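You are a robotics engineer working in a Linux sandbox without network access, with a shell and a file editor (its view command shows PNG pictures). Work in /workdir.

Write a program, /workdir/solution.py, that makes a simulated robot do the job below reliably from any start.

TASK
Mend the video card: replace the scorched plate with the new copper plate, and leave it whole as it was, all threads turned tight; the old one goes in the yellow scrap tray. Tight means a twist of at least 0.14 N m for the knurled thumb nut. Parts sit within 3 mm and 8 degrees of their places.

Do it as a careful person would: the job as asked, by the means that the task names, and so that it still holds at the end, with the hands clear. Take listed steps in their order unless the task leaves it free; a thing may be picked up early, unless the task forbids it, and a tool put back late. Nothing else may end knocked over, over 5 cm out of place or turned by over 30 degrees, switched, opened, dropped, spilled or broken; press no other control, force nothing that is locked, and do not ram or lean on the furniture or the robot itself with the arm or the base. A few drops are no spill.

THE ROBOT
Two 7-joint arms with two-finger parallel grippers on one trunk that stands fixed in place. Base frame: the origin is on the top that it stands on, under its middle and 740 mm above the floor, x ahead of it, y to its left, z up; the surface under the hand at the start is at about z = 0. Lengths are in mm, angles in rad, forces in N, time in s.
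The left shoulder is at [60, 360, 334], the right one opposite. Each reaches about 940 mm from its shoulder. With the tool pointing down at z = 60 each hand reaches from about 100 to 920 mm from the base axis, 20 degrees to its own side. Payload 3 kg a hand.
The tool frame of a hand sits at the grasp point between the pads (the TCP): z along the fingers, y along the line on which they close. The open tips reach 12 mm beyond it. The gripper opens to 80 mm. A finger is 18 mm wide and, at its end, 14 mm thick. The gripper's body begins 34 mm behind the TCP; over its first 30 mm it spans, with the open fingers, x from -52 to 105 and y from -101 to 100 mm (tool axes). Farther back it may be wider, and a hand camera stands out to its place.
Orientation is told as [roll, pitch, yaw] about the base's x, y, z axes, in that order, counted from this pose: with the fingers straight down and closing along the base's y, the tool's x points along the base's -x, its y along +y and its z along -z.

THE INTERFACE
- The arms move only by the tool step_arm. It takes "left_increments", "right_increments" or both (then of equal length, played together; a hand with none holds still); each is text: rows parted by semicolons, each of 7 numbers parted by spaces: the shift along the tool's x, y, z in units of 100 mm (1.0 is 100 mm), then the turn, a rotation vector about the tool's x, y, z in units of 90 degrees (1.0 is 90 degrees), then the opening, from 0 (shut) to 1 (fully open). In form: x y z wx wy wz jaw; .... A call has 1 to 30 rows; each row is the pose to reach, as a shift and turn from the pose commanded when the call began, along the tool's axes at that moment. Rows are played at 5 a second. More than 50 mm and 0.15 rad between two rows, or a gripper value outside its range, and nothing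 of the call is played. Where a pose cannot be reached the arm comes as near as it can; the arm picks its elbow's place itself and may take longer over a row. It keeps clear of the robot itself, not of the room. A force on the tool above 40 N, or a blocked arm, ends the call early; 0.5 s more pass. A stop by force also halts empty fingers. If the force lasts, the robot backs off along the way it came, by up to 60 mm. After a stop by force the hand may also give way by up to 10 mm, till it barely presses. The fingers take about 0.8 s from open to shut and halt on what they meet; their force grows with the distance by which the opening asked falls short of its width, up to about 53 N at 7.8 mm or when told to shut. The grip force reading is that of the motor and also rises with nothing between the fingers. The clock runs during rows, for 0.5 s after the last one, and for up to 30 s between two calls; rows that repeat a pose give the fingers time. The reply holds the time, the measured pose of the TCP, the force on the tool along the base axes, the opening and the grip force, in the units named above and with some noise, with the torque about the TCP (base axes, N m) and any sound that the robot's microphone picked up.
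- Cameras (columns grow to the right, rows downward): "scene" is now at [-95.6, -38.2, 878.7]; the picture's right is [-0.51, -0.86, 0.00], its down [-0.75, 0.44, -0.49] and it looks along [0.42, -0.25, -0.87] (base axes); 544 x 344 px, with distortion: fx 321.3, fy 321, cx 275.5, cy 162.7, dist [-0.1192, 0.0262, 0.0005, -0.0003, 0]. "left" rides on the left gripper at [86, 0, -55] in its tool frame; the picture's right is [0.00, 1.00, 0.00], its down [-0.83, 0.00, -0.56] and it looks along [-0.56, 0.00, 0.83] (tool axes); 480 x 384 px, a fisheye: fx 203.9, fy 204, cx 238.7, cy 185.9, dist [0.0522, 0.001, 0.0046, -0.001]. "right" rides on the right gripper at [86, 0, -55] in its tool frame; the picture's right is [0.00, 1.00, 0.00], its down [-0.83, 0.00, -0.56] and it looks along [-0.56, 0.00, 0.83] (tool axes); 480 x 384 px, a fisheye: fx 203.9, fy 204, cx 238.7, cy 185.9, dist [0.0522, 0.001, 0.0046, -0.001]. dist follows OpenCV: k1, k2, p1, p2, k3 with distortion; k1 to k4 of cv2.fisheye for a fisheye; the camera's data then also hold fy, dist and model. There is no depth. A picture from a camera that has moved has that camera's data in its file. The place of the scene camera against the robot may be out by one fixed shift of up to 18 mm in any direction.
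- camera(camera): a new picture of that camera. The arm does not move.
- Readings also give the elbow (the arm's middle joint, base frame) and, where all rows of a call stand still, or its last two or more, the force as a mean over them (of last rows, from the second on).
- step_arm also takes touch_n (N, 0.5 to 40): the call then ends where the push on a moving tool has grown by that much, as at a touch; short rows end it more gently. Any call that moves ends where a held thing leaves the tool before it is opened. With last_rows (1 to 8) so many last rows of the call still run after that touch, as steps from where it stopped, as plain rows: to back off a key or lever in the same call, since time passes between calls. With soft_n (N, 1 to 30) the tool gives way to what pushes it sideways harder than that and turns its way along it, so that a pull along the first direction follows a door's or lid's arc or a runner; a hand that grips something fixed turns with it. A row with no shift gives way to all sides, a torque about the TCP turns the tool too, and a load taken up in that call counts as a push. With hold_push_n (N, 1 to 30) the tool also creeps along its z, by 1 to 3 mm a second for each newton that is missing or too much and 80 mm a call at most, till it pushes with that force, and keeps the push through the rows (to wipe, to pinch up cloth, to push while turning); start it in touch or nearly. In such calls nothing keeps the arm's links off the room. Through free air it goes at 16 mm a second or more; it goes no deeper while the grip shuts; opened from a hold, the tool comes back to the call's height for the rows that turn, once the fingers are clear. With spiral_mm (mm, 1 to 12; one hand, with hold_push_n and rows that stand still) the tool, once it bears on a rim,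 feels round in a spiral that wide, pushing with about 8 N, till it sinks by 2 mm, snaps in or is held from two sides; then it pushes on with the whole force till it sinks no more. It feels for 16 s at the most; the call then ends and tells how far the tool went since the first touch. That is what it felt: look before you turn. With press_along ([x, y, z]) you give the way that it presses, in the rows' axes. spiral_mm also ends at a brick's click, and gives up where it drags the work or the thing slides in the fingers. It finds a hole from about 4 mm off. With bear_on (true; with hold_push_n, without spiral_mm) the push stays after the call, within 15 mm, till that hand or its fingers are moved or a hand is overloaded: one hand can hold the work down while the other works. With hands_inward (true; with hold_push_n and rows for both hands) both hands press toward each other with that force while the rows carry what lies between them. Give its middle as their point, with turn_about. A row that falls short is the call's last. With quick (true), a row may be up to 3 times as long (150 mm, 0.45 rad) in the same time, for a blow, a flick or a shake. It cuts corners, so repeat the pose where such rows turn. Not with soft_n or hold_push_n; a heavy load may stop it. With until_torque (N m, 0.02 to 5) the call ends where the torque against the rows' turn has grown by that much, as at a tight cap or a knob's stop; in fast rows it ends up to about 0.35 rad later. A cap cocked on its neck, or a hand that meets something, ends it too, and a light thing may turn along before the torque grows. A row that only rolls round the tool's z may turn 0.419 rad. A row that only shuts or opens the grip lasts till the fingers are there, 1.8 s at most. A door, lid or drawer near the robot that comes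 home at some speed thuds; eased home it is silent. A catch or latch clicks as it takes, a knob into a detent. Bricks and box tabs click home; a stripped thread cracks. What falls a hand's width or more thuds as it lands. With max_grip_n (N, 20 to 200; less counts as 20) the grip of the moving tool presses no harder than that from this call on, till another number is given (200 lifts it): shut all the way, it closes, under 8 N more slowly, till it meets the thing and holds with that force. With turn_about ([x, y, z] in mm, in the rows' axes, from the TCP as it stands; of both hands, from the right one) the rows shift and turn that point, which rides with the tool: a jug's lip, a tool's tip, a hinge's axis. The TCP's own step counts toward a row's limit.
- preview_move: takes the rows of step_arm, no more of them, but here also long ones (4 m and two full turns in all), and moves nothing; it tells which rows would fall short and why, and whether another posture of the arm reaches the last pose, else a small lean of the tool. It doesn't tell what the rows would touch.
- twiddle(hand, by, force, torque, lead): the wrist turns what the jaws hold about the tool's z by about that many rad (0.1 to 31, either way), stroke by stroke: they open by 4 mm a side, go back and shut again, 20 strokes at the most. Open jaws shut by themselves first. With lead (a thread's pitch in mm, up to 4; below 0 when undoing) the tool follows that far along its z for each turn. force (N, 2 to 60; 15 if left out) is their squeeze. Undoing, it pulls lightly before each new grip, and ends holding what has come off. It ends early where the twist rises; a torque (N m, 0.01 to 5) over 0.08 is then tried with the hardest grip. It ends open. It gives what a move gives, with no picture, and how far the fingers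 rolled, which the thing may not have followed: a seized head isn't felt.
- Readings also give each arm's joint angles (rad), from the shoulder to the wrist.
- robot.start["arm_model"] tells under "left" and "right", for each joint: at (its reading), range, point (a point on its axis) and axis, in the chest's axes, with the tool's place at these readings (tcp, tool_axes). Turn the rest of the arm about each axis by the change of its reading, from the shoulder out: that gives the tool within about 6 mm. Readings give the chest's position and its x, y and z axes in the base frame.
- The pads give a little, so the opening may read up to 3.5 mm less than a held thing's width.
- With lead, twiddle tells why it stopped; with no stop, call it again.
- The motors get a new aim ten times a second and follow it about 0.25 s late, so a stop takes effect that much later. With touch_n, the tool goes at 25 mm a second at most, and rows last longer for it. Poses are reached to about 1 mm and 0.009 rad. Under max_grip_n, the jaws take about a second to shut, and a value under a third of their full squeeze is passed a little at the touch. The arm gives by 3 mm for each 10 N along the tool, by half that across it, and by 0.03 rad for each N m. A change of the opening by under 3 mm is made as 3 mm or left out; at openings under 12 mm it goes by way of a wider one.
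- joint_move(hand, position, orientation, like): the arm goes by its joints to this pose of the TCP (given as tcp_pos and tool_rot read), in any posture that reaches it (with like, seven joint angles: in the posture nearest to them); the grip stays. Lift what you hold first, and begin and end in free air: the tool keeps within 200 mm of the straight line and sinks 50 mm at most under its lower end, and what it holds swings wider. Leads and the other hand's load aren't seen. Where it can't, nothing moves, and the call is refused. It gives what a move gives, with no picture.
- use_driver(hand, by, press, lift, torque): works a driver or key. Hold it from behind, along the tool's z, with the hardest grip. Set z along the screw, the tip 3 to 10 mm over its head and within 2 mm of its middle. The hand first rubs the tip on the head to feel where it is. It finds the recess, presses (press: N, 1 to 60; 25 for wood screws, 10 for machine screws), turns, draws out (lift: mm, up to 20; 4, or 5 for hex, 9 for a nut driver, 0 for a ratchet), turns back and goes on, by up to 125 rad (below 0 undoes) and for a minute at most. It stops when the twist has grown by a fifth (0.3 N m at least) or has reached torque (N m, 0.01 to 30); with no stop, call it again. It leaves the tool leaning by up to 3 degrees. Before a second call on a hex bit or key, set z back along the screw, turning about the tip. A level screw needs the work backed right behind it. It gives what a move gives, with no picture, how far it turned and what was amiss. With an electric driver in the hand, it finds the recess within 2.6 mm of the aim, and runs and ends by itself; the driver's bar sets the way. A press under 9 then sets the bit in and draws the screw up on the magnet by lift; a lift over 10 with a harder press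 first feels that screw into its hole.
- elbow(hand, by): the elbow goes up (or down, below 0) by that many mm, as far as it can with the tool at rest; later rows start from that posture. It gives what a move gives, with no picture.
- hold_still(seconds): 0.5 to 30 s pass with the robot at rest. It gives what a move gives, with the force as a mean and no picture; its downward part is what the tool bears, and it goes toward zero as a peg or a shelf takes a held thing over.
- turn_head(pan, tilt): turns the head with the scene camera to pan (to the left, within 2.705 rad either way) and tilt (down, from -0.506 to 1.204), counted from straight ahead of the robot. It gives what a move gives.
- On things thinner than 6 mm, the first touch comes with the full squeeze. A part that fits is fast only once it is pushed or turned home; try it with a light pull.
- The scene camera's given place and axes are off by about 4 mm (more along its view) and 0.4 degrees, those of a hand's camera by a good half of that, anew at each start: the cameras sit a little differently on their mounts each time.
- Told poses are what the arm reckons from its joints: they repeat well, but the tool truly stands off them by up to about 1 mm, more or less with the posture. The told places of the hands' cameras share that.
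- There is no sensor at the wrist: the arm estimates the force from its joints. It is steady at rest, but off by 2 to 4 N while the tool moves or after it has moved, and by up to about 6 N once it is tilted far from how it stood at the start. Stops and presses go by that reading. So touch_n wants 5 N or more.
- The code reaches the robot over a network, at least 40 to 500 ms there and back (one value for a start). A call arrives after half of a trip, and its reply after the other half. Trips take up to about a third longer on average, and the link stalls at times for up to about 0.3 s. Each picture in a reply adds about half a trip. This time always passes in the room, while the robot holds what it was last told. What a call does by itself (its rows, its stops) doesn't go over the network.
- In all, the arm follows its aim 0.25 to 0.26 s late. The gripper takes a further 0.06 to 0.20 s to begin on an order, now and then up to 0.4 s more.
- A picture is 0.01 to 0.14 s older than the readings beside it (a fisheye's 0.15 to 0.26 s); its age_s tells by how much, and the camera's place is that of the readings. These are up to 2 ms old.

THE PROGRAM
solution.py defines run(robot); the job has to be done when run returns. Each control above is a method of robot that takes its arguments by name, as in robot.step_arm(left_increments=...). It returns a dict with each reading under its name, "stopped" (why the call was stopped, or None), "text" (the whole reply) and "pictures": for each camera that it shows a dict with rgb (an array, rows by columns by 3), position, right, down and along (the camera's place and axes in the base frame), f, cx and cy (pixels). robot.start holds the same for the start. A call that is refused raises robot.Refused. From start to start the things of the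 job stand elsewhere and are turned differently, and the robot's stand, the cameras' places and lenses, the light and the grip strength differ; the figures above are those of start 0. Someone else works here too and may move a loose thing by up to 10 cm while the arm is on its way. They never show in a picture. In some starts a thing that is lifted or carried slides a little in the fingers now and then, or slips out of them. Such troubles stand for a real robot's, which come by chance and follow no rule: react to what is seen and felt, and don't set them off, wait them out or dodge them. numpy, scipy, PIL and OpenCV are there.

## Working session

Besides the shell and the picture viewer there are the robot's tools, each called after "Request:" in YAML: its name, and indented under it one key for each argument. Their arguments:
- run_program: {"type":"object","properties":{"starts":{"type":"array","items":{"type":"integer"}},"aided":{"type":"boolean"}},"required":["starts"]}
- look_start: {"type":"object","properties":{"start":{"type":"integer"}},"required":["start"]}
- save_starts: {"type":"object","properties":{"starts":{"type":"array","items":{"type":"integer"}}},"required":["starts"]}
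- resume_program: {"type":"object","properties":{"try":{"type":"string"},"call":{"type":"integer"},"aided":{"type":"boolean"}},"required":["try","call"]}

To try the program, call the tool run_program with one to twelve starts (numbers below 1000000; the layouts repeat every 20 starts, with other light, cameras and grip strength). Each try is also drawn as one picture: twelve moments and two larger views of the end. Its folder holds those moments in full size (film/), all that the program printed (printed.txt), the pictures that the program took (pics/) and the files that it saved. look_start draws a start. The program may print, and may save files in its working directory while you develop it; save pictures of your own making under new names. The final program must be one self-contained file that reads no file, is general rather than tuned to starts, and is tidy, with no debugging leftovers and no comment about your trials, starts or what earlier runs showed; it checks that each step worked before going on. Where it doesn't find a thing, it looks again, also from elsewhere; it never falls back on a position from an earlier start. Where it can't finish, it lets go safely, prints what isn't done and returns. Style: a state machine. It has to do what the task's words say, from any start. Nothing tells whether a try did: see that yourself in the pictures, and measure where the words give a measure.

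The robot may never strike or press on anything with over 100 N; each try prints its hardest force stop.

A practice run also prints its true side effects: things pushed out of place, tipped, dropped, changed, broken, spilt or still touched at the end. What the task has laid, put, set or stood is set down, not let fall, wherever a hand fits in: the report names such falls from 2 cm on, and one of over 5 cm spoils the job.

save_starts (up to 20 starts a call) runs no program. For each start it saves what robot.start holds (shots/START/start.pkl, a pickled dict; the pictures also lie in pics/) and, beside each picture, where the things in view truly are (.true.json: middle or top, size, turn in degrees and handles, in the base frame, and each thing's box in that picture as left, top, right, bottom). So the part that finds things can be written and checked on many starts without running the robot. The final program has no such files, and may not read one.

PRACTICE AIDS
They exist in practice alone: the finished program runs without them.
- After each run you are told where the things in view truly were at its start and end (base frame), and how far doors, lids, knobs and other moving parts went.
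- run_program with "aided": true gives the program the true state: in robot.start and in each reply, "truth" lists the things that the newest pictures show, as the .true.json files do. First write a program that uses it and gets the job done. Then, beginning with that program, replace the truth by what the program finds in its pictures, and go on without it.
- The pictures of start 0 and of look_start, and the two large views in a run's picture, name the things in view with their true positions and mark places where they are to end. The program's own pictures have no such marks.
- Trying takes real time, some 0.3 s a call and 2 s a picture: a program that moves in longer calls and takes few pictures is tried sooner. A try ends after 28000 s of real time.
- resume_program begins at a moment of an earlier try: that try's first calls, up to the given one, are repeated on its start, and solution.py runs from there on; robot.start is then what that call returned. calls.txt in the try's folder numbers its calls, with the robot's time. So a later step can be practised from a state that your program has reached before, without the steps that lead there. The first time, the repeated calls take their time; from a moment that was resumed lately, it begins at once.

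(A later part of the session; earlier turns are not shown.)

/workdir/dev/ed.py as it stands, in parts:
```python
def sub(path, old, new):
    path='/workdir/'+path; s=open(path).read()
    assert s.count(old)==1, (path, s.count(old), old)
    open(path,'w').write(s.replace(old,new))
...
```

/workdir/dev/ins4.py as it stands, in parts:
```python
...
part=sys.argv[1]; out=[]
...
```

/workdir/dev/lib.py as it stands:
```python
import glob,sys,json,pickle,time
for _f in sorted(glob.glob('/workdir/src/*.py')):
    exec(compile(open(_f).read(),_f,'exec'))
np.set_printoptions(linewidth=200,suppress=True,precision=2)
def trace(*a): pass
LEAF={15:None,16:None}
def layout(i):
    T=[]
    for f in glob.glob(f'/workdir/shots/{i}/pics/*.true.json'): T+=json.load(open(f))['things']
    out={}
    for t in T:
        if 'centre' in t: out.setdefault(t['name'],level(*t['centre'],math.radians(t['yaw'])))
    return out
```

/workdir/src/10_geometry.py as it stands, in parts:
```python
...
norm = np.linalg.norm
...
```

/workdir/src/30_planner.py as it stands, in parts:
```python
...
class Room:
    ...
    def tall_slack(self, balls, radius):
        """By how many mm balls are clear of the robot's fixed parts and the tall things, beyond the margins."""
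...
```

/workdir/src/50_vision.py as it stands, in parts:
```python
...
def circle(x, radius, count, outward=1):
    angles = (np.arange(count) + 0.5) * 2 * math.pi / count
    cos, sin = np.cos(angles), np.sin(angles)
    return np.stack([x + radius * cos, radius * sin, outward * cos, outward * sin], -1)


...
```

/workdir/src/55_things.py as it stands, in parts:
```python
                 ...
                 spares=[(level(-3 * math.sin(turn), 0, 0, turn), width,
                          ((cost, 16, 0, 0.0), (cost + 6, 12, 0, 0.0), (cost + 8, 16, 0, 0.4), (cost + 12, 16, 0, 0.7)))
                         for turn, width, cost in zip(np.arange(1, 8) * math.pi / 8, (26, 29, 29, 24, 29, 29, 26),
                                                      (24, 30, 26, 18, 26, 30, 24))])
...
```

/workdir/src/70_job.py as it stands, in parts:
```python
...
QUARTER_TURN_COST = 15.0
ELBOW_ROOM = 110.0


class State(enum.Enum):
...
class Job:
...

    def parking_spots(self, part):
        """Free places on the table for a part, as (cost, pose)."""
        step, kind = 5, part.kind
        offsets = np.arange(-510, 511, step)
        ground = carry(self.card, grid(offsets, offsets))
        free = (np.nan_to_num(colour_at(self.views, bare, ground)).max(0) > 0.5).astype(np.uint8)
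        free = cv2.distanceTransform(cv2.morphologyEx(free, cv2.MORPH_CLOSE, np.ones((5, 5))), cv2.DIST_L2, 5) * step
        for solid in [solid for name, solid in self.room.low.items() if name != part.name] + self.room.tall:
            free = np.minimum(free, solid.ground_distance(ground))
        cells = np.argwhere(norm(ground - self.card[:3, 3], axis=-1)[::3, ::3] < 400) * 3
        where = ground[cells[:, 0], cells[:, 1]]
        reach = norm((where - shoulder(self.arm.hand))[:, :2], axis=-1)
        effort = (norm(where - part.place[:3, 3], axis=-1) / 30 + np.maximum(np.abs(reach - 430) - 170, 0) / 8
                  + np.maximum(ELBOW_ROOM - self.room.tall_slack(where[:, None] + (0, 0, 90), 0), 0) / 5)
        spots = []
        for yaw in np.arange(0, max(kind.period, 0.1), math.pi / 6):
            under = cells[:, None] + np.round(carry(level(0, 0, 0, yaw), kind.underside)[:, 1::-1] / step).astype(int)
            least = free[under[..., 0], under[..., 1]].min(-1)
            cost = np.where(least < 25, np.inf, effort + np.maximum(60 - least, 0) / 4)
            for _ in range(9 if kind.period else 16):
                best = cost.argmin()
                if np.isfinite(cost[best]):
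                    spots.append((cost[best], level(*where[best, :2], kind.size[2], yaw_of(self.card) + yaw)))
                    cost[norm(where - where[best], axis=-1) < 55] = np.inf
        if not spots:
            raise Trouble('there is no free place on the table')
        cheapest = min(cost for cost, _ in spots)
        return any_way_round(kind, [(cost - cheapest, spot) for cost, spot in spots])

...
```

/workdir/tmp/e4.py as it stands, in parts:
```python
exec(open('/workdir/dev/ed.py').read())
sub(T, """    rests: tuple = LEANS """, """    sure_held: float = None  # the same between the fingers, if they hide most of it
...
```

```bash
cd /workdir; cat src/40_arm.py; cat dev/dry.py
```

```text
# ----------------------------------------------------------------------------- moving an arm

REST = np.array([-1.2, -0.15, 0.0, 1.9, 0.0, 1.8, -0.8])
ROLL_STEP = 0.4
TURN_STEP = 0.14
HOP = 0.4
SOFT_GRIP = 20
FULL_GRIP = 200
GIVE_PER_NEWTON = 0.15
GIVE_PER_TWIST = 0.03


class Trouble(Exception):
    """A step did not work out; the job looks again and tries anew."""


class NoWay(Trouble):
    """The arm can't get to where it is needed."""


class Bumped(Trouble):
    """The arm has met something on a way that seemed free."""


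def rows_text(start, rows):
    """(pose, opening) rows as the robot takes them, with turns that count on past a half turn."""
    lines, before = [], np.zeros(3)
    for tool, jaw in rows:
        step = inv(start) @ tool
        turn = turn_of(step)
        axis = turn / max(norm(turn), 1e-9)
        before = min((turn, turn - 2 * math.pi * axis), key=lambda choice: norm(choice - before))
        lines.append(' '.join('%.5f' % value for value in (*step[:3, 3] / 100, *before / (math.pi / 2), jaw)))
    return '; '.join(lines)


def rolled(tool, angle, rise=0.0):
    """Close poses that turn the tool clockwise about the upright through its grasp point while it rises."""
    axis, step = (np.array([0.0, 0.0, 1.0]), ROLL_STEP) if tilt_of(tool) < 0.05 else (-tool[2, :3], TURN_STEP)
    count = math.ceil(abs(angle) / step)
    return [shifted(tool @ pose(turn=axis * angle * i / count), z=rise * i / count) for i in range(1, count + 1)]


class Arm:
    """One arm: its readings, the pose it was last told, its camera and its moves."""

    def __init__(self, robot, hand, room):
        self.robot, self.hand, self.room = robot, hand, room
        self.take(robot.start)
        self.aim = self.tool.copy()
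        self.jaw = min(1.0, self.width / 80)
        self.lens_shift, self.calibrated = np.zeros(6), False
        self.whites = [white_of(robot.start['pictures'][hand])]

    def take(self, reply):
        def reading(name):
            return np.array(reply[f'{self.hand}_{name}'], float)

        self.stopped = reply['stopped']
        self.tool = pose(reading('tcp_pos'), Rotation.from_euler('xyz', reading('tool_rot')).as_rotvec()) @ FINGERS_DOWN
        self.force = reading('mean force' if f'{self.hand}_mean force' in reply else 'force')
        self.twist = reading('moment')[2]
        self.width = float(reading('grip_width'))
        self.joints = self.room.joints[self.hand] = reading('joint angles')

    def look(self):
        picture = self.robot.camera(camera=self.hand)['pictures'][self.hand]
        if self.tool[2, 3] > UNSEEN_HEIGHT:
            self.whites.append(white_of(picture))
        return View(picture, self.lens_shift, self.tool, self.width, np.median(self.whites, 0))

    def play(self, rows, **options):
        """Plays (pose, opening) rows; tells whether the arm got to the last one."""
        for first in range(0, len(rows), 30):
            part = rows[first:first + 30]
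            self.take(self.robot.step_arm(**{self.hand + '_increments': rows_text(self.aim, part)}, **options))
            self.aim, self.jaw = part[-1]
            distance, angle = gap(self.aim, self.tool)
            if self.stopped or distance > 6 or angle > 0.06:
                self.aim = self.tool.copy()
                return False
        return True

    def move(self, *path, speed=120.0, jaw=None, rest=0, **options):
        jaw = self.jaw if jaw is None else jaw
        tools = densify([self.aim, *path], speed / 5, TURN_STEP)
        return self.play([(tool, jaw) for tool in tools + tools[-1:] * rest], **options)

    def set_jaw(self, width, **options):
        return self.play([(self.aim, min(1.0, width / 80))] * 3, **options)

    def shut(self):
        """Shuts the fingers, softly at first: if one of them meets a fixed thing early, the arm has time to give."""
        return self.set_jaw(0, max_grip_n=SOFT_GRIP) and self.set_jaw(0, max_grip_n=FULL_GRIP)

    def settle(self, target, lever=10.0, close=0.35):
        """Corrects the aim till the tool stands at a pose that it is near, coming down on it each time."""
        for _ in range(5):
            miss = inv(self.tool) @ target
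            ends = np.array([(-lever, 0, 0), (lever, 0, 0)])
            if norm((carry(miss, ends) - ends) * (1, 1, 0.6), axis=-1).max() < close:
                return
            aim = self.aim @ blend(np.eye(4), miss, 0.65)
            if not self.move(shifted(aim, z=4), aim, speed=40, rest=1):
                raise Trouble('the hand did not get to its place')

    def lower(self, depth, force=5.0, free=0.0):
        """Goes straight down till it touches, slowly after the stretch that should be free; tells whether it did."""
        for stretch, speed in ((free, 16), (depth - max(free, 0.0), 8)):
            if stretch > 0:
                self.move(shifted(self.aim, z=-stretch), speed=speed, touch_n=force)
                if self.stopped:
                    return True
        return False

    def feel_round(self, radius, force=5.0):
        """Bears down and feels round in a spiral for the opening that the held thing fits."""
        down = self.aim[2, :3] * -1
        self.play([(self.aim, self.jaw)] * 3, hold_push_n=force, spiral_mm=radius, press_along=down.tolist())
        self.aim = self.tool.copy()

    def give_way(self):
        """Eases a strain on the tool by going where it is pushed and twisted."""
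        for _ in range(3):
            x, y = self.tool[:2, 3]
            turned = level(x, y, 0, GIVE_PER_TWIST * self.twist) @ shifted(self.tool, -x, -y)
            self.move(shifted(turned, *GIVE_PER_NEWTON * self.force[:2]), rest=2)
            self.aim = self.tool.copy()

    def hover(self, tool, rise, **options):
        """Goes up or down to a height over a pose."""
        now = self.aim[2, 3] - tool[2, 3]
        rises = np.linspace(now, rise, 2 + int(abs(rise - now) / 22))[1:]
        return self.move(*(raised(self.hand, tool, height) for height in rises), **options)

    def rise(self, height=TRAVEL_HEIGHT, **options):
        if self.aim[2, 3] < height - 1:
            self.hover(self.aim, height - self.aim[2, 3], **options)

    def can_follow(self, path):
        rows = densify([self.aim, *path], 400, 1.5)
        if len(rows) > 30:
            rows = rows[:3] + rows[3:-3:math.ceil((len(rows) - 6) / 24)] + rows[-3:]
        text = rows_text(self.aim, [(tool, self.jaw) for tool in rows])
        return 'would fall short' not in self.robot.preview_move(**{self.hand + '_increments': text})['text']

    def hop(self, joints):
        tool = tool_pose(self.hand, joints)
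        angles = Rotation.from_matrix((tool @ FINGERS_DOWN)[:3, :3]).as_euler('xyz')
        try:
            self.take(self.robot.joint_move(hand=self.hand, position=tool[:3, 3].tolist(),
                                            orientation=angles.tolist(), like=joints.tolist()))
        except self.robot.Refused:
            return False
        arrived = not self.stopped and gap(tool, self.tool)[0] < 6
        self.aim = tool if arrived else self.tool.copy()
        if self.stopped:
            raise Bumped('the arm met something on its way')
        return arrived and norm(np.subtract(*link_frames([joints, self.joints])[0]), axis=-1).max() < 35

    def travel(self, goal, seeds=(0, 1, 2)):
        """Goes to a posture through free air, in hops short enough to keep to the route; tells whether it got there."""
        for seed in seeds:
            route = self.room.route(self.hand, self.joints, goal, seed)
            if route is None:
                continue
            hops = []
            for a, b in zip([self.joints] + route, route):
                count = max(1, math.ceil(np.abs((b - a) * JOINT_WEIGHTS).max() / HOP))
                hops += [a + (b - a) * i / count for i in range(1, count + 1)]
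            if all(self.hop(joints) for joints in hops):
                return True
        return False

    def stand_by(self):
        self.rise()
        return self.travel(REST)

    def get_ready(self, options, wanted=6):
        """Travels to the start of the best (cost, path, detail) option that it can follow; gives the detail.

        After one that fails it tries those in other postures first, and narrow routes last.
        """
        self.rise()
        plans, unreached = self.room.plans(self.hand, options, wanted), []
        for _ in range(min(6, len(plans))):
            posture, path, detail = plans.pop(0)
            if not self.travel(posture, seeds=(0, 1)):
                unreached.append((posture, path, detail))
            elif self.can_follow(path):
                return detail
            plans.sort(key=lambda plan: np.abs((plan[0] - posture) * JOINT_WEIGHTS).max() < 0.5)
        for posture, path, detail in unreached:
            if self.travel(posture, seeds=(2,)) and self.can_follow(path):
                return detail
        raise NoWay('the arm found no way')

    def way_on(self, options):
        """The detail of the best option that the arm can follow as it stands."""
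        for _, path, detail in self.room.plans(self.hand, options, 3, from_here=True)[:8]:
            if self.can_follow(path):
                return detail
        raise NoWay('the arm found no way on')


"""Offline dry run of the planning for a layout."""
exec(open('/workdir/dev/t12.py').read().split("if __name__")[0])
import inspect,os
class Bot:
    class Refused(Exception): pass
    def __init__(s,i): s.start=pickle.load(open(f'/workdir/shots/{i}/start.pkl','rb'))
OUT=[]; SWITCH=[True]
def say(*a): OUT.append(' '.join(str(x) for x in a))
def fam(q): return ('F+' if q[4]>1.7 else 'F-' if q[4]<-1.7 else 'n')
def play(self,rows,**o):
    tools=densify([self.tool]+[t for t,_ in rows],30,0.3)
    c=follow(self.hand,[self.joints],tools)[0]
    self.minslack=min(getattr(self,'minslack',99),self.room.slack(self.hand,c).min())
    if np.isnan(c[-1]).any():
        k=np.isnan(c[:,0]).argmax(); say('SHORT',[f.function for f in inspect.stack()[1:5]],'%d/%d'%(k,len(c)),tools[k][:3,3].round(),c[k-1] if k else self.joints)
        if k: self.joints=self.room.joints[self.hand]=c[k-1]; self.tool=tools[k-1]
        self.aim=self.tool.copy(); return False
    self.joints=self.room.joints[self.hand]=c[-1]; self.aim,self.jaw=rows[-1]; self.tool=self.aim.copy(); self.stopped=None
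    return True
def hop(self,q):
    self.joints=self.room.joints[self.hand]=q; self.aim=tool_pose(self.hand,q); self.tool=self.aim.copy(); self.hops=getattr(self,'hops',0)+1; return True
Arm.play,Arm.hop,Arm.can_follow,Arm.look=play,hop,(lambda s,p:True),(lambda s:type("V",(),dict(tool=s.tool.copy())))
Kind.fit=lambda s,v,p,*a,**k:(p,1.0)
Handling.holds=lambda s:True
Handling.slide=lambda s:0.0
def set_down(s,t): s.arm.move(t@inv(s.held)); s.release()
def insert(s,t,*a): s.arm.move(t@inv(s.held)); return True
Job.as_seen=lambda s,v,seat:seat
Kind.fit_held=lambda s,v,p:(p,1.0)
Handling.set_down,Handling.insert=set_down,insert
_lifts=Handling.lifts
def lifts(s,*a): say('HIGH'); return _lifts(s,*a)
Handling.lifts=lifts
def make(i,force=None):
    room,card,L=room_for(i); job=Job(Bot(i)); R=job.room
    def colour(views,c,points):
        p=carry(inv(card),points); m=(p[...,0]>-310)|(p[...,1]<-75); m&=(p[...,1]>-340)&(p[...,1]<400)&(p[...,0]<440)
        for f in [Box(level(10, y, 80), (210, 190, 80)) for y in (-360, 360)]: m&=f.ground_distance(points)>0
        m&=np.min([s.ground_distance(points) for s in room.tall[:1]+[Box(card,(262,86,1)),Box(tray,(104,104,1)),Box(L['copper plate']@level(39,0),(150,70,1))]],0)>0
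        m&=norm(points[...,:2],axis=-1)>55
        return m[None]*1.0
    globals()['colour_at']=colour
    tray=card@level(288,121,24)
    def survey():
        for arm in job.arms.values(): arm.rise(345)
        job.use(min(SIDE,key=lambda h:norm(card[:3,3]-shoulder(h))))
        job.hand.look_round(card[:3,3],OVERVIEW_HEIGHT)
        R.tall=room.tall; job.tray.begin_at(tray); job.new_plate.begin_at(shifted(at_height(L['copper plate'],19),*eval(os.environ.get('PL','0,0')))); job.note_card(card)
        R.low['holder']=Box(at_height(L['copper plate'],13)@level(39,0),(150,70,13),((0,0,-8,150,70,5),(-39,0,0,24,24,13),(39,0,0,24,24,13)))
        e={h:round(job.ease(h),1) for h in SIDE}; best=force or max(SIDE,key=e.get); say(e)
        if best!=job.arm.hand: job.use(best); job.hand.look_round(card[:3,3],OVERVIEW_HEIGHT)
        say('low views',len(job.hand.look_round(card[:3,3],TRAVEL_HEIGHT+5)))
        job.surveyed=True
    def undo():
        g,s=job.hand.take_up_turning(job.part,-1); say('stroke %.1f tilt %.2f'%(s,tilt_of(g))); a=job.arm; a.play([(t,0) for t in rolled(a.aim,s,9)])
        job.part.put(a.tool@inv(g)); job.hand.take_hold(job.part,g)
    def tighten():
        g,s=job.hand.take_up_turning(job.part,1); say('stroke %.1f tilt %.2f'%(s,tilt_of(g))); job.part.put(job.part.home); job.part.tight=True
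    job.survey,job.undo_nut,job.tighten_nut=survey,undo,tighten
    return job,card
def dry(i,force=None,until=None,verbose=True):
    job,card=make(i,force); state=State.SURVEY; short=[]; failed=None
    while state is not State.DONE and state is not until:
        t0=time.time(); OUT.clear(); part=job.part; name=state.name+(str(job.nuts.index(part)) if 'NUT' in state.name else '')
        for a in job.arms.values(): a.hops=0; a.minslack=99
        try: getattr(job,state.name.lower())(); state,job.part=job.next_step()
        except Trouble as e:
            print(i,job.arm.hand,name,part and part.name,'TROUBLE',e,*OUT,'%.0fs'%(time.time()-t0),flush=True)
            job.step=state; job.troubles.append((state,part))
            if job.troubles.count((state,part))>(2 if SWITCH[0] else 0) or job.hand.carried is not None: break
            for a in job.arms.values(): a.calibrated=True
            job.work_round(part); short.append('<'+job.arm.hand+'>'); continue
        line='%s %s hops %d slack %.0f %.0fs'%(name,fam(job.arm.joints),job.arm.hops,job.arm.minslack,time.time()-t0)
        if verbose: print(i,job.arm.hand,line,*OUT,rep(inv(card)@part.place)[[0,1,5]].round() if 'PARK' in name else '',flush=True)
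        short.append('!'*('HIGH' in OUT)+'S'*any('SHORT' in o for o in OUT)+'%s/%d/%.0f/%.0fs'%(fam(job.arm.joints),job.arm.hops,job.arm.minslack,time.time()-t0))
    if not verbose: print(i,job.arm.hand,state.name,*short,flush=True)
    return job,card
if __name__=='__main__' and sys.argv[0].endswith('dry.py'):
    for a in sys.argv[1].split(','):
        dry(int(a.rstrip('lr')),{'l':'left','r':'right'}.get(a[-1]),verbose=len(sys.argv)>2)
```

```bash
cd /workdir; cat src/50_vision.py; cat dev/rl.py; cat dev/tail.py; cat dev/x_fallen.py
```

```text
# ----------------------------------------------------------------------------- seeing

HAND_CAMERA = np.array([86.0, 0.0, -55.0])


class View:
    """A picture with its camera's model. A hand's view also knows the tool's pose and the opening.

    Its value is the brightness as a multiple of the picture's usual one.
    """

    def __init__(self, picture, lens_shift=np.zeros(6), tool=None, width=80.0, white=np.ones(3)):
        self.told = level(*picture['position'])
        axes = np.array([picture['right'], picture['down'], picture['along']], float).T
        self.told[:3, :3] = Rotation.from_matrix(axes).as_matrix()
        self.focal = np.array([picture['f'], picture.get('fy', picture['f'])], float)
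        self.centre = np.array([picture['cx'], picture['cy']], float)
        self.dist = np.array(picture['dist'], float)
        self.fisheye = picture['model'] == 'fisheye'
        self.tool, self.width = tool, width
        self.rgb = cv2.GaussianBlur(np.asarray(picture['rgb'] / white, np.float32), (0, 0), 0.7)
        self.hue, self.saturation, value = cv2.split(cv2.cvtColor(self.rgb, cv2.COLOR_RGB2HSV))
        self.value = value / np.median(value[value > 25])
        self.correct(lens_shift)

    def correct(self, lens_shift):
        self.camera = self.told @ pose(lens_shift[:3], lens_shift[3:])
        self.eye = self.camera[:3, 3]

    def bend(self, radius):
        """The lens's factor on an angle from the axis (fisheye) or on its tangent."""
        terms = self.dist if self.fisheye else self.dist[[0, 1, 4]]
        return 1 + sum(k * radius ** (2 * i + 2) for i, k in enumerate(terms))

    def project(self, points):
        local = (np.asarray(points, float) - self.eye) @ self.camera[:3, :3]
        sideways = norm(local[..., :2], axis=-1, keepdims=True) + 1e-9
        angle = np.arctan2(sideways, local[..., 2:])
        radius = angle if self.fisheye else np.tan(np.minimum(angle, 1.0))
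        return local[..., :2] / sideways * radius * self.bend(radius) * self.focal + self.centre

    def on_plane(self, pixels, z):
        flat = (np.asarray(pixels, float) - self.centre) / self.focal
        radius = bent = norm(flat, axis=-1, keepdims=True) + 1e-9
        for _ in range(10):
            radius = bent / self.bend(radius)
        angle = radius if self.fisheye else np.arctan(radius)
        ray = np.concatenate([flat / bent * np.sin(angle), np.cos(angle)], -1) @ self.camera[:3, :3].T
        return self.eye + ray * (self.eye[2] - z) / np.maximum(-ray[..., 2:], 0.02)

    def shows(self, points):
        """Which points lie in the picture and are not hidden by the camera's own hand."""
        pixels = self.project(points)
        shown = ((pixels > 3) & (pixels < np.array(self.rgb.shape[1::-1]) - 4)).all(-1)
        if self.tool is None:
            return shown
        shown &= norm(pixels - self.centre, axis=-1) < 228
        ray = carry(inv(self.tool), points) - HAND_CAMERA
        shown &= ray[..., 2] > -0.37 * ray[..., 0]
        for x in (11, 0, -11):
            share = (x - HAND_CAMERA[0]) / np.minimum(ray[..., 0], -1e-6)
            y, z = np.abs(share * ray[..., 1]) - self.width / 2, HAND_CAMERA[2] + share * ray[..., 2]
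            shown &= ~((share < 1.05) & (z < 15) & (y > -3) & (y < 26 - 0.6 * z))
        return shown

    def sample(self, image, pixels):
        grid = np.asarray(pixels, np.float32).reshape(-1, 2)
        rows = np.resize(grid, (len(grid) // 1024 + 1, 1024, 2))
        values = cv2.remap(np.asarray(image, np.float32), rows, None, cv2.INTER_LINEAR, borderMode=cv2.BORDER_REPLICATE)
        return values.reshape(-1, *image.shape[2:])[:len(grid)].reshape(np.shape(pixels)[:-1] + image.shape[2:])


def white_of(picture):
    """A hand camera's colour cast, from the white body of the hand at the bottom of its picture."""
    body = np.median(picture['rgb'][-40:-10, 150:330].reshape(-1, 3), 0) + 1.0
    return body / body.mean()


def colour_at(views, colour, points):
    """For each view and point: 1 where it has the colour, 0 where not, nan where it isn't shown."""
    return np.array([np.where(view.shows(points), view.sample(colour(view), view.project(points)), np.nan)
                     for view in views])


def mean_of(values, axis=None, least=1):
    """The mean of what is known, and 0 where too little is."""
    known = np.isfinite(values).sum(axis)
    return np.where(known >= least, np.nansum(values, axis) / np.maximum(known, 1), 0.0)


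def hue_within(view, middle, spread):
    return np.abs(wrap(view.hue - middle, 360)) < spread


def red(view):
    return hue_within(view, 2, 12) & (view.saturation > 0.36) & (view.value > 0.3)


def copper(view):
    return hue_within(view, 23, 8) & (view.saturation > 0.46) & (view.value > 0.55)


def brown(view):
    return hue_within(view, 22, 18) & (view.saturation > 0.15) & (view.value < 0.95)


def yellow(view):
    return hue_within(view, 42, 9) & (view.saturation > 0.6) & (view.value > 0.3)


def blue(view):
    return hue_within(view, 204, 20) & (view.saturation > 0.28) & (view.value > 0.2)


def deep_blue(view):
    return hue_within(view, 219, 14) & (view.saturation > 0.36) & (view.value > 0.3)


def wood(view):
    return hue_within(view, 39, 9) & (np.abs(view.saturation - 0.44) < 0.16) & (view.value > 0.6)


def pink(view):
    return hue_within(view, 337, 27) & (np.abs(view.saturation - 0.2) < 0.1) & (view.value > 0.6)


def bare(view):
    return blue(view) | wood(view)


def pale(view):
    return (view.saturation < 0.22) & (view.value > 0.6)


def paper(view):
    return (view.saturation < 0.27) * np.clip(view.value / 0.7, 0, 1) ** 2


def redness(view):
    return view.rgb[..., 0] - view.rgb[..., 1]


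def warmth(view):
    return view.rgb[..., 0] - view.rgb[..., 2]


def yellowness(view):
    return (view.rgb[..., 0] + view.rgb[..., 1]) / 2 - 2 * view.rgb[..., 2]


def whiteness(view):
    return view.rgb.min(-1)


def darkness(view):
    return -view.rgb.max(-1)


def any_colour(view):
    return view.rgb


def rectangle(length, width, spacing):
    """Points round a rectangle, its corners left out, with their outward normals."""
    rim = []
    for normal, reach, span in (((1, 0), length, width), ((-1, 0), length, width),
                                ((0, 1), width, length), ((0, -1), width, length)):
        for along in np.linspace(-span / 2, span / 2, round(span / spacing) + 2)[1:-1]:
            rim.append((normal[0] * reach / 2 + normal[1] * along, normal[1] * reach / 2 + normal[0] * along, *normal))
    return np.array(rim)


def circle(x, radius, count, outward=1):
    angles = (np.arange(count) + 0.5) * 2 * math.pi / count
    cos, sin = np.cos(angles), np.sin(angles)
    return np.stack([x + radius * cos, radius * sin, outward * cos, outward * sin], -1)


def wall(rim, top, foot):
    """Rows (x, y, normal x, normal y, top, foot) of an upright wall; facing the camera, it ends at its foot."""
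    return np.column_stack([rim, np.tile([top, foot], (len(rim), 1))])


def walls_outline(walls, face):
    """The outline of a thing made of upright walls under a top of some size.

    An outline is a function of where the eye is. It gives points (nan if hidden), outward normals and tangents.
    """
    normals = np.column_stack([walls[:, 2:4], np.zeros(len(walls))])

    def outline(eye):
        facing = ((eye[:2] - walls[:, :2]) * walls[:, 2:4]).sum(-1) > 0
        points = np.column_stack([walls[:, :2], np.where(facing, walls[:, 5], walls[:, 4])])
        at_top = points + (eye - points) * (points[:, 2:] / (points[:, 2:] - eye[2]))
        points[(points[:, 2] < 0) & (np.abs(at_top[:, :2]) < np.array(face) / 2).all(-1)] = np.nan
        return points, normals, np.cross(normals, (0, 0, 1))

    return outline


def outline_seen(kind, place, view):
    """The points, normals and tangents of what a view shows of a thing's outline; None if that is too little."""
    points, normals, tangents = kind.outline(carry(inv(place), view.eye))
    shown = view.shows(carry(place, np.nan_to_num(points))) & ~np.isnan(points[:, 2])
    return (points[shown], normals[shown], tangents[shown]) if shown.mean() >= 0.2 else None


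def find_edges(view, image, place, points, normals, tangents, reach):
    """Where a grey image falls off across an outline, or a coloured one changes: pixels, normals and strengths."""
    pixels = view.project(carry(place, points))
    along = view.project(carry(place, points + 0.1 * tangents)) - pixels
    across = along[:, ::-1] * (1, -1) / (norm(along, axis=-1, keepdims=True) + 1e-9)
    outward = view.project(carry(place, points + 0.1 * normals)) - pixels
    across *= np.where((across * outward).sum(-1, keepdims=True) < 0, -1, 1)
    width = np.clip(reach * view.focal[0] / norm(carry(place, points) - view.eye, axis=-1), 2, 30)[:, None]
    steps = np.arange(-math.ceil(width.max()) - 1.5, math.ceil(width.max()) + 2, 0.5)
    line = pixels[:, None] + steps[:, None] * across[:, None]
    profile = sum(view.sample(image, line + side * across[:, None, ::-1] * (1, -1)) for side in (-1, 0, 1)) / 3
    fall, steps = profile[:, :-4] - profile[:, 4:], steps[2:-2]
    if fall.ndim == 3:
        fall = norm(fall, axis=-1) / 2
    best = np.clip((fall * np.exp(-(steps / width) ** 2 / 2) * (np.abs(steps) <= width)).argmax(1), 1, len(steps) - 2)
    before, peak, after = (fall[np.arange(len(best)), best + i] for i in (-1, 0, 1))
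    offset = steps[best] + 0.5 * np.clip((after - before) / np.maximum(4 * peak - 2 * before - 2 * after, 1e-3), -1, 1)
    return pixels + offset[:, None] * across, across, peak


KNOWN_PLACE = (3, 3, 2, 0.004, 0.004, 0.01)
LYING_FLAT = (30, 30, 1e-3, 1e-5, 1e-5, 0.5)
LEVEL_ANYWHERE = (30, 30, 30, 1e-5, 1e-5, 0.5)
ANY_POSE = (30, 30, 30, 0.3, 0.3, 0.5)
LENS_SPREAD = (3, 3, 3, 0.001, 0.001, 0.001)


def fit_outline(views, kind, channel, start, spread=LYING_FLAT, reach=8.0, frame=None, calibrate=False):
    """Moves a thing's outline onto the edges in views. Gives its pose and the share of it that lies on edges.

    The spread tells how freely it shifts and turns, in its own frame or in the given one.
    With calibrate, the views' camera is corrected as well, and the correction is given third.
    """
    images = [channel(view) for view in views]
    spread = np.array(tuple(spread) + (LENS_SPREAD if calibrate else ()), float)
    change, frame = np.zeros(len(spread)), start if frame is None else frame

    def placed(values):
        for view in views if calibrate else ():
            view.correct(values[6:])
        return frame @ pose(values[:3], values[3:6]) @ inv(frame) @ start

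    def misses(values):
        trial = placed(values)
        return np.concatenate([((view.project(carry(trial, points)) - pixels) * across).sum(-1)
                               for view, points, pixels, across, _ in found])

    for window in (reach, reach, reach / 2, reach / 4, 1.0, 0.7):
        place, found = placed(change), []
        for view, image in zip(views, images):
            seen = outline_seen(kind, place, view)
            if seen is not None:
                found.append((view, seen[0], *find_edges(view, image, place, *seen, window)))
        if not found:
            return place, 0.0, change[6:]
        strength = np.concatenate([item[4] for item in found])
        trust = np.clip(strength / max(12.0, 0.6 * np.median(strength)), 0, 1) ** 2
        miss = misses(change)
        slope = np.stack([misses(change + 1e-4 * unit) - miss for unit in np.eye(len(change))], -1) / 1e-4 * spread
        step = np.zeros(len(change))
        for scale in np.geomspace(max(0.6, window), 0.6, 6):
            weight = trust / (1 + ((miss + slope @ step) / scale) ** 2) ** 2 / scale ** 2
            weighted = slope.T * weight
            step = -np.linalg.solve(weighted @ slope + np.eye(len(step)), weighted @ miss + change / spread)
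        change = change + step * spread
    scales = [view.focal[0] / norm(carry(place, points) - view.eye, axis=-1) for view, points, *_ in found]
    on_edges = (np.abs(misses(change)) < np.maximum(1.0, 0.35 * np.concatenate(scales))) & (trust > 0.2)
    return placed(change), float(on_edges.mean()), change[6:]
exec(open('/workdir/dev/vlib.py').read())
def views(run):
    out=[]; W={}
    for l in pickle.load(open(f'/workdir/runs/{run}/log.pkl','rb')):
        if l['cam']!='scene' and l['tool'][2,3]>250: W.setdefault(l['cam'],[]).append(white_of(l['pic']))
        v=View(l['pic'],np.zeros(6) if l['shift'] is None else l['shift'],l['tool'],l['width'] or 80,l['white'] if l.get('white') is not None else np.median(W.get(l['cam'],[np.ones(3)]),0)); v.raw=l['pic']['rgb']; v.truth=l['truth']; v.state=l['state']; v.n=l['n']; out.append(v)
    return out
def tagged(v,i,sc=1):
    im=cv2.resize(v.raw[:,:,::-1],None,fx=sc,fy=sc,interpolation=cv2.INTER_CUBIC); cv2.putText(im,'%d %s'%(i,v.state),(5,20),0,0.6,(0,255,255),1); return im
if __name__=='__main__' and len(sys.argv)>2 and sys.argv[0].endswith('rl.py'):
    V=views(sys.argv[1]); idx=eval(sys.argv[2]); sc=float(sys.argv[3]) if len(sys.argv)>3 else 1
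    sheet([tagged(V[i],i,sc) for i in idx],int(sys.argv[4]) if len(sys.argv)>4 else 4)


# ---- development tracing
import pickle, time, traceback
np.set_printoptions(linewidth=220, suppress=True, precision=2)
FITS, LOG, TR = [], [], open('trace.txt', 'w')
def rep(m): return np.r_[m[:3, 3], np.degrees(turn_of(m))].round(2)
def trace(*a): print(*a, file=TR, flush=True)
class Spy:
    def __init__(self, robot):
        self.r, self.start, self.Refused, self.n, self.clock, self.truth = robot, robot.start, robot.Refused, 0, 0, {}
        self.cpu = time.process_time()
    def __getattr__(self, name):
        f = getattr(self.r, name)
        def call(**k):
            self.n += 1
            if self.clock > TIME_CAP: raise SystemError('time cap')
            t_before = self.clock + time.process_time() - self.cpu
            try: r = f(**k)
            except self.Refused as e:
                trace('   #%d' % self.n, name, 'REFUSED', np.array(k.get('like', [])), np.array(k.get('position', [])), str(e)[:200]); raise
            self.clock = r.get('clock', self.clock); self.cpu = time.process_time()
            T = r.get('truth') or []
            T = [t for t in (T if isinstance(T, list) else T['things']) if 'centre' in t]
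            if name == 'camera':
                arm = JOB.arms.get(k['camera'])
                LOG.append(dict(n=self.n, cam=k['camera'], pic=r['pictures'][k['camera']], truth=T, state=STATE[0], tool=arm and arm.tool.copy(), width=arm and arm.width, shift=arm and arm.lens_shift.copy(), white=arm and np.median(arm.whites, 0)))
                trace('   #%d picture %d' % (self.n, len(LOG) - 1), '; '.join('%s %s y%s t%s' % (t['name'].split()[0] if 'plate' in t['name'] else t['name'].split()[-1], t['centre'], t['yaw'], t['tilt']) for t in T if any(w in t['name'] for w in WATCH[0])))
            elif name == 'preview_move':
                if 'short' in r['text']: trace('   #%d preview' % self.n, r['text'][:230])
            else:
                h = k.get('hand') or ('left' if 'left_increments' in k else 'right')
                opt = {a: b for a, b in k.items() if 'incr' not in a and a not in ('hand', 'position', 'orientation', 'like', 'press_along')}
                rows = k.get(h + '_increments', '').count(';') + 1
                extra = ' | '.join(l for l in r['text'].split('\n') if not l.startswith(('left', 'right', 'chest', 'head', 'clock')))[:260]
                trace('   #%d t%.0f %s %s' % (self.n, self.clock, h[0], 'rows%d' % rows if name == 'step_arm' else name), opt or '', r[h + '_tcp_pos'], r[h + '_tool_rot'], 'F', r[h + '_force'], 'Mz', r[h + '_moment'][2], 'w', r[h + '_grip_width'], np.array(r[h + '_joint angles']), 'dev %.2f' % np.abs(np.array(k['like']) - r[h + '_joint angles']).max() if name == 'joint_move' else '', extra)
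            return r
        return call
STATE, WATCH = [''], [()]
def wrap_method(cls, name, before=None, after=None):
    f = getattr(cls, name)
    def g(self, *a, **k):
        if before: before(self, *a, **k)
        t0 = time.process_time()
        r = f(self, *a, **k)
        if after: after(self, r, time.process_time() - t0, *a, **k)
        return r
    setattr(cls, name, g)
for _s in State:
    if hasattr(Job, _s.name.lower()):
        def _b(self, _s=_s):
            STATE[0] = _s.name; trace('==', _s.name, self.part and self.part.name, self.arm.hand, 't%.0f' % self.robot.clock)
            if _s.name == 'RECOVER': return
            WATCH[0] = ('nut',) if 'NUT' in _s.name else ('shroud', 'sink', 'fan') if 'COOLER' in _s.name else ('shroud',) if 'SHROUD' in _s.name else ('scorched', 'tray') if 'OLD' in _s.name else ('copper',) if 'NEW' in _s.name else ()
        wrap_method(Job, _s.name.lower(), _b)
KINDS = {id(v): k for k, v in globals().items() if isinstance(v, Kind)}
wrap_method(Kind, 'fit', after=lambda s, r, t, views, place, *a, **k: (trace('  fit', KINDS[id(s)], len(views), rep(r[0]), 'q%.2f' % r[1], 'moved', rep(inv(place) @ r[0])), FITS.append((KINDS[id(s)], len(LOG), len(views), place, a, r))))
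wrap_method(Room, 'plans', after=lambda s, r, t, *a, **k: trace('  plans', len(r), '%.1fs' % t, *([r[0][0], 'slack %.1f' % s.slack_along(a[0], [r[0][0]], r[0][1][:1] + densify(r[0][1], 30, 0.3))[0]] if r else [])))
wrap_method(Handling, 'slide', after=lambda s, r, t: trace('  slide %.2f' % r, rep(s.held)))
wrap_method(Handling, 'insert', after=lambda s, r, t, target, *a: trace('  insert', True, 'over %.2f' % s.height_over(target), rep(inv(target) @ s.arm.tool @ s.held)))
wrap_method(Job, 'calibrate', after=lambda s, r, t, *a: trace('  calibrated', r is not None and rep(r), s.arm.lens_shift * [1, 1, 1, 1000, 1000, 1000]))
wrap_method(Job, 'ease', after=lambda s, r, t, h: trace('  ease', h, round(r, 1), '%.1fs' % t))
_leaf = find_leaflet
def find_leaflet(views, card):
    r = _leaf(views, card); trace('  leaflet', None if r is None else rep(r @ level(0, 96.5))); return r
_print = print
def print(*a, **k):
    _print(*a, **k)
    if 'file' not in k: _print('PRINT', *a, file=TR, flush=True)
def run(robot):
    global JOB
    spy = Spy(robot); JOB = Job(spy)
    try: JOB.run()
    except Exception:
        trace(traceback.format_exc()); _print(traceback.format_exc()[-600:])
    finally:
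        pickle.dump(LOG, open('log.pkl', 'wb')); pickle.dump(FITS, open('fits.pkl', 'wb')); _print('end t%.0f calls %d' % (spy.clock, spy.n))
MOST_TROUBLES_IN_A_STEP = 8
TIME_CAP = 3000

CASES = {
 'left': dict(card=(258.57, 194.87, -135.12), shift=(-2.38, 1.49, 4.48, -1.56e-3, 2e-5, 4e-5), tray=(138.99, -91.65, 45.07), plate=(77.37, 213.98, 53.62),
              leaflet=(471.46, 51.95, -135.16), nuts=((184.3, 15.29), (354.37, 354.22)), shroud=(300, 330, -120), late=False),
 'right': dict(card=(244.61, -280.81, -90.11), shift=(-0.34, 2.13, -5.2, -0.59e-3, 2e-5, 1.1e-4), tray=(362.57, -567.84, -0.23), plate=(210.54, -490.11, -15.44),
               leaflet=(539.91, -226.25, -97.02), nuts=((318.04, -464.31), (139.16, -116.75)), shroud=(300, -280, -90), late=True)}
_white_of = white_of
def _init(self, robot, hand, room):
    self.robot, self.hand, self.room = robot, hand, room
    self.take(robot.start); self.aim = self.tool.copy(); self.jaw = min(1.0, self.width / 80)
    self.lens_shift, self.calibrated, self.whites = np.zeros(6), False, [np.ones(3)]
Arm.__init__ = _init
def _survey(self):
    hand = min(SIDE, key=lambda h: self.arms[h].tool[2, 3]); c = CASES[hand]
    lv = lambda v, z: level(v[0], v[1], z, math.radians(v[2]))
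    self.hand.arm = arm = self.arms[hand]; arm.lens_shift, arm.calibrated = np.array(c['shift']), True
    self.room.tall = leaflet_solids(lv(c['leaflet'], 0) @ level(0, -96.5))
    self.tray.begin_at(lv(c['tray'], 24)); self.new_plate.begin_at(lv(c['plate'], 19)); self.note_card(lv(c['card'], 0))
    arm.set_jaw(80)
    self.views = self.hand.look_round(self.card[:3, 3], OVERVIEW_HEIGHT)
    self.room.low['holder'] = holder_solid(self.views, self.new_plate.place)
    for nut, xy in zip(self.nuts, c['nuts']): nut.put(level(*xy, 24))
    if c['late']:
        self.new_plate.put(self.old_plate.home); self.old_plate.put(lv(c['tray'], 10))
        self.new_plate.fitted = self.old_plate.fitted = self.sink.fitted = True
    self.shroud.put(lv(c['shroud'], 90)); self.surveyed = True
    self.step, self.part = self.next_step(); WATCH[0] = ('shroud',)
    raise Trouble('resumed')
Job.survey = _survey
_next = Job.next_step
def _stop(self):
    r = _next(self)
    if self.shroud.kind is SHROUD and (self.shroud.is_parked() or self.shroud.fitted) and STATE[0] in ('SEAT_COOLER', 'PARK_COOLER'): return State.DONE, None
    return r
Job.next_step = _stop
MOST_TROUBLES_IN_A_STEP = 4
```

```bash
cd /workdir; cat dev/ed.py; cat > tmp/e1.py <<'E'
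exec(open('/workdir/dev/ed.py').read())
sub(J,"""        effort = (norm(where - part.place[:3, 3], axis=-1) / 30 + np.maximum(np.abs(reach - 430) - 170, 0) / 8
                  + np.maximum(ELBOW_ROOM - self.room.tall_slack(where[:, None] + (0, 0, 90), 0), 0) / 5)
""","""        effort = (norm(where - part.place[:3, 3], axis=-1) / 30 + np.maximum(np.abs(reach - 430) - 170, 0) / 8
                  + np.maximum(ELBOW_ROOM - self.room.tall_slack(where[:, None] + (0, 0, 90), 0), 0) / 5)
        if part in self.nuts:
            effort += 80 * self.share_of_nooks(where)
""")
sub(J,"""    def parking_spots(self, part):
""","""    def share_of_nooks(self, spots):
        \"\"\"How much of the ground round spots is too narrow for the hand; a nut that rolls there is lost.\"\"\"
        round_them = spots[:, None] + circle(0, ROLLING_RANGE, 16)[:, :3] * (1, 1, 0) + (0, 0, 90)
        return np.clip(1.5 - self.room.tall_slack(round_them[..., None, :], 0) / 50, 0, 1).mean(-1)

    def parking_spots(self, part):
""")
sub(J,"ELBOW_ROOM = 110.0\n","ELBOW_ROOM = 110.0\nROLLING_RANGE = 90.0\n")
E
python3 tmp/e1.py; cat dev/build.sh; head -30 dev/t12.py; cat dev/vlib.py | head -40
```

```text
def sub(path, old, new):
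    path='/workdir/'+path; s=open(path).read()
    assert s.count(old)==1, (path, s.count(old), old)
    open(path,'w').write(s.replace(old,new))
def between(path, start, end, new):
    path='/workdir/'+path; s=open(path).read()
    assert s.count(start)==1, (path, s.count(start), start)
    a=s.index(start); b=s.index(end,a+1) if end else len(s)
    open(path,'w').write(s[:a]+new+s[b:])
K,P,A,V,T,H,J=('src/'+n+'.py' for n in ('20_kinematics','30_planner','40_arm','50_vision','55_things','60_handling','70_job'))
#!/bin/bash
# build.sh dev|final [extra files]
cd /workdir; mode=$1; shift
if [ $mode = final ]; then cat src/*.py > solution.py; else cat src/*.py dev/tail.py "$@" > solution.py; fi
python3 -m py_compile solution.py && wc -l solution.py
exec(open('/workdir/dev/vlib.py').read())
def room_for(i):
    L=layout(i); card=at_height(L['fan shroud'],0); room=Room()
    room.joints={'left':REST.copy(),'right':REST.copy()}; room.work=card[:2,3]; room.low.update(card_solids(card))
    tr=L.get('video card leaflet')
    edge=at_height(tr@level(0,-96.5),0) if tr is not None else card@{15:level(-5,180),16:level(-115,235,0,-0.04)}[i]
    room.tall=leaflet_solids(edge)
    return room,card,L
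if __name__=='__main__':
  for i in (13,17,18,11,0,15,16,19):
    room,card,L=room_for(i); rng=np.random.default_rng(1)
    P=[]
    for z,us in ((375,(0,)),(117,(-86,0,86,288))):
        for u in us:
            q=np.concatenate([postures_at('right',card@level(u,121 if u>200 else 20*(z>300),z,yaw)@FINGERS_DOWN) for yaw in np.arange(0,6.28,0.5)])
            q=q[room.slack('right',q,True)>5]
            if len(q): P+=list(q[rng.integers(len(q),size=2)])
    out=[]
    for k in range(14):
        a,b=rng.choice(len(P),2,replace=False); t0=time.time()
        for seed in range(3):
            r=room.route('right',P[a],P[b],seed)
            if r is not None: break
        out.append('%s(%d,%.1fs)'%('X' if r is None else len(r),seed,time.time()-t0))
        if r is None: print('   ',P[a],P[b])
    print(i,len(P),*out)
exec(open('/workdir/dev/lib.py').read())
def mount():
    s=pickle.load(open('/workdir/shots/0/start.pkl','rb'))
    t=pose(s['right_tcp_pos'],Rotation.from_euler('xyz',s['right_tool_rot']).as_rotvec())@FINGERS_DOWN
    return inv(t)@View(s['pictures']['right']).told
MOUNT=mount()
def load(run,width=80):
    out=[]
    for l in pickle.load(open(f'/workdir/runs/{run}/log.pkl','rb')):
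        p=l[2]['pictures'][l[1]]; v=View(p,width=width)
        if l[1]!='scene': v.tool=v.told@inv(MOUNT)
        v.tag=l[0]; v.raw=p['rgb']; tr=l[2].get('truth'); v.truth=tr if tr is None or isinstance(tr,list) else tr['things']
        out.append(v)
    return out
def draw(v,kind,place,sc=2,col=(0,255,0),im=None):
    if im is None: im=cv2.resize(v.raw[:,:,::-1],None,fx=sc,fy=sc,interpolation=cv2.INTER_CUBIC)
    pts=outline_seen(kind,place,v)[0]
    for p in v.project(carry(place,pts)): cv2.circle(im,tuple(np.round(((p+0.5)*sc-0.5)*8).astype(int)),8,col,-1,cv2.LINE_AA,3)
    return im
def sheet(ims,cols,path='/workdir/tmp/m.png'):
    h=max(a.shape[0] for a in ims); w=max(a.shape[1] for a in ims)
    ims=[cv2.copyMakeBorder(a,0,h-a.shape[0],0,w-a.shape[1],0) for a in ims]
    while len(ims)%cols: ims.append(ims[0]*0)
    cv2.imwrite(path,np.vstack([np.hstack(ims[i:i+cols]) for i in range(0,len(ims),cols)]))
def rep(m): return np.r_[m[:3,3],np.degrees(turn_of(m))].round(2)
```

```bash
cd /workdir; cat > tmp/e2.py <<'E'
exec(open('/workdir/dev/ed.py').read())
sub(T,"""                          ((cost, 16, 0, 0.0), (cost + 6, 12, 0, 0.0), (cost + 8, 16, 0, 0.4), (cost + 12, 16, 0, 0.7)))
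""","""                          ((cost, 16, 0, 0.0), (cost + 6, 12, 0, 0.0), (cost + 8, 16, 0, 0.4), (cost + 12, 16, 0, 0.7),
                           (cost + 14, 15, 0, -0.35)))
""")
E
python3 tmp/e2.py; export OMP_NUM_THREADS=1; (timeout 560 python3 dev/reachmc.py 8,19,2,5 > tmp/mcA.txt 2>&1 &) ; timeout 560 python3 dev/reachmc.py 18,16,12,7 > tmp/mcB.txt 2>&1; sleep 5; cat tmp/mcA.txt tmp/mcB.txt | cut -c1-220
```

```text
8 left SET_NUT n/12/15/2s n/2/17/3s n/0/34/4s F+/5/9/11s F+/0/9/1s F+/4/6/5s n/4/17/2s n/4/19/4s n/2/19/3s n/1/22/1s F+/5/9/3s
    8 left first nut [315. -95.] slack 162 {'p': 27, 's': 0, 'x': 0, 'o': 0, 'N': 0}
    8 left second nut [315. 340.] slack 134 {'p': 37, 's': 11, 'x': 0, 'o': 0, 'N': 0}
19 right FIT_NEW_PLATE copper plate TROUBLE the fingers met something at the copper plate SHORT ['move', 'hover', '<genexpr>', 'straddle'] 4/6 [ 113. -136.   26.] [-1.83 -0.28  2.86  2.82 -2.11 -0.09 -1.55] SHORT ['move'
19 right SET_NUT n/12/26/2s F+/5/9/12s F+/0/9/3s n/7/19/3s n/0/83/0s n/4/13/3s n/2/12/2s F-/5/14/6s <right> F-/11/9/5s n/5/12/2s n/2/13/2s
    19 right first nut [ 300. -195.] slack 151 {'p': 25, 's': 5, 'x': 0, 'o': 0, 'N': 0}
    19 right second nut [285. 120.] slack 194 {'p': 37, 's': 3, 'x': 0, 'o': 0, 'N': 0}
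2 right SET_NUT F-/18/8/3s F+/12/9/4s F+/0/9/10s F+/3/9/12s F+/0/9/1s F+/4/9/8s F-/11/6/3s F-/2/3/4s n/6/17/3s n/3/9/3s n/5/9/4s
    2 right first nut [ 305. -460.] slack 142 {'p': 17, 's': 1, 'x': 0, 'o': 0, 'N': 0}
    2 right second nut [ 335. -130.] slack 175 {'p': 38, 's': 2, 'x': 0, 'o': 0, 'N': 0}
5 left SET_NUT n/12/15/2s n/2/17/3s n/0/34/4s F+/5/9/12s F+/0/9/0s n/5/13/4s n/2/22/2s n/1/19/4s n/3/5/3s n/2/15/1s n/2/9/2s
    5 left first nut [315. -95.] slack 179 {'p': 30, 's': 2, 'x': 0, 'o': 0, 'N': 0}
    5 left second nut [300. 235.] slack 146 {'p': 33, 's': 8, 'x': 0, 'o': 0, 'N': 0}
18 right SET_NUT F+/20/17/2s F+/4/9/2s F+/0/9/7s F+/5/3/10s F+/0/4/4s F+/11/1/4s F-/12/4/9s n/9/6/4s n/3/17/2s !F+/12/3/73s !F-/16/8/8s
    18 right first nut [ 110. -705.] slack 255 {'p': 40, 's': 0, 'x': 0, 'o': 0, 'N': 0}
    18 right second nut [ 275. -525.] slack 147 {'p': 15, 's': 6, 'x': 0, 'o': 0, 'N': 0}
16 right UNDO_NUT1 second nut TROUBLE the arm found no way 3s
16 left SET_NUT F+/14/16/1s n/3/12/4s n/0/16/11s <left> n/11/18/6s n/0/19/0s n/1/7/3s n/2/10/2s n/4/9/7s n/6/6/4s n/1/16/1s n/2/7/2s
    16 left first nut [265. -39.] slack 185 {'p': 25, 's': 3, 'x': 0, 'o': 0, 'N': 0}
    16 left second nut [ 212. -135.] slack 165 {'p': 23, 's': 5, 'x': 0, 'o': 0, 'N': 0}
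12 left SET_NUT n/12/15/2s n/2/17/3s n/0/34/5s F+/5/9/11s F+/0/9/1s F+/4/6/5s n/4/17/2s n/4/19/4s n/2/19/2s n/1/22/1s n/4/9/4s
    12 left first nut [315. -95.] slack 173 {'p': 27, 's': 2, 'x': 0, 'o': 0, 'N': 0}
    12 left second nut [315. 340.] slack 131 {'p': 35, 's': 13, 'x': 0, 'o': 0, 'N': 0}
7 left SET_NUT n/12/15/2s n/2/17/3s n/0/27/4s F+/7/9/12s F+/0/9/0s n/3/15/3s n/3/17/2s n/4/19/4s n/2/19/2s n/3/18/1s n/3/21/1s
    7 left first nut [ 435. -230.] slack 143 {'p': 23, 's': 11, 'x': 1, 'o': 0, 'N': 1}
    7 left second nut [300. 235.] slack 134 {'p': 30, 's': 11, 'x': 0, 'o': 0, 'N': 0}
```

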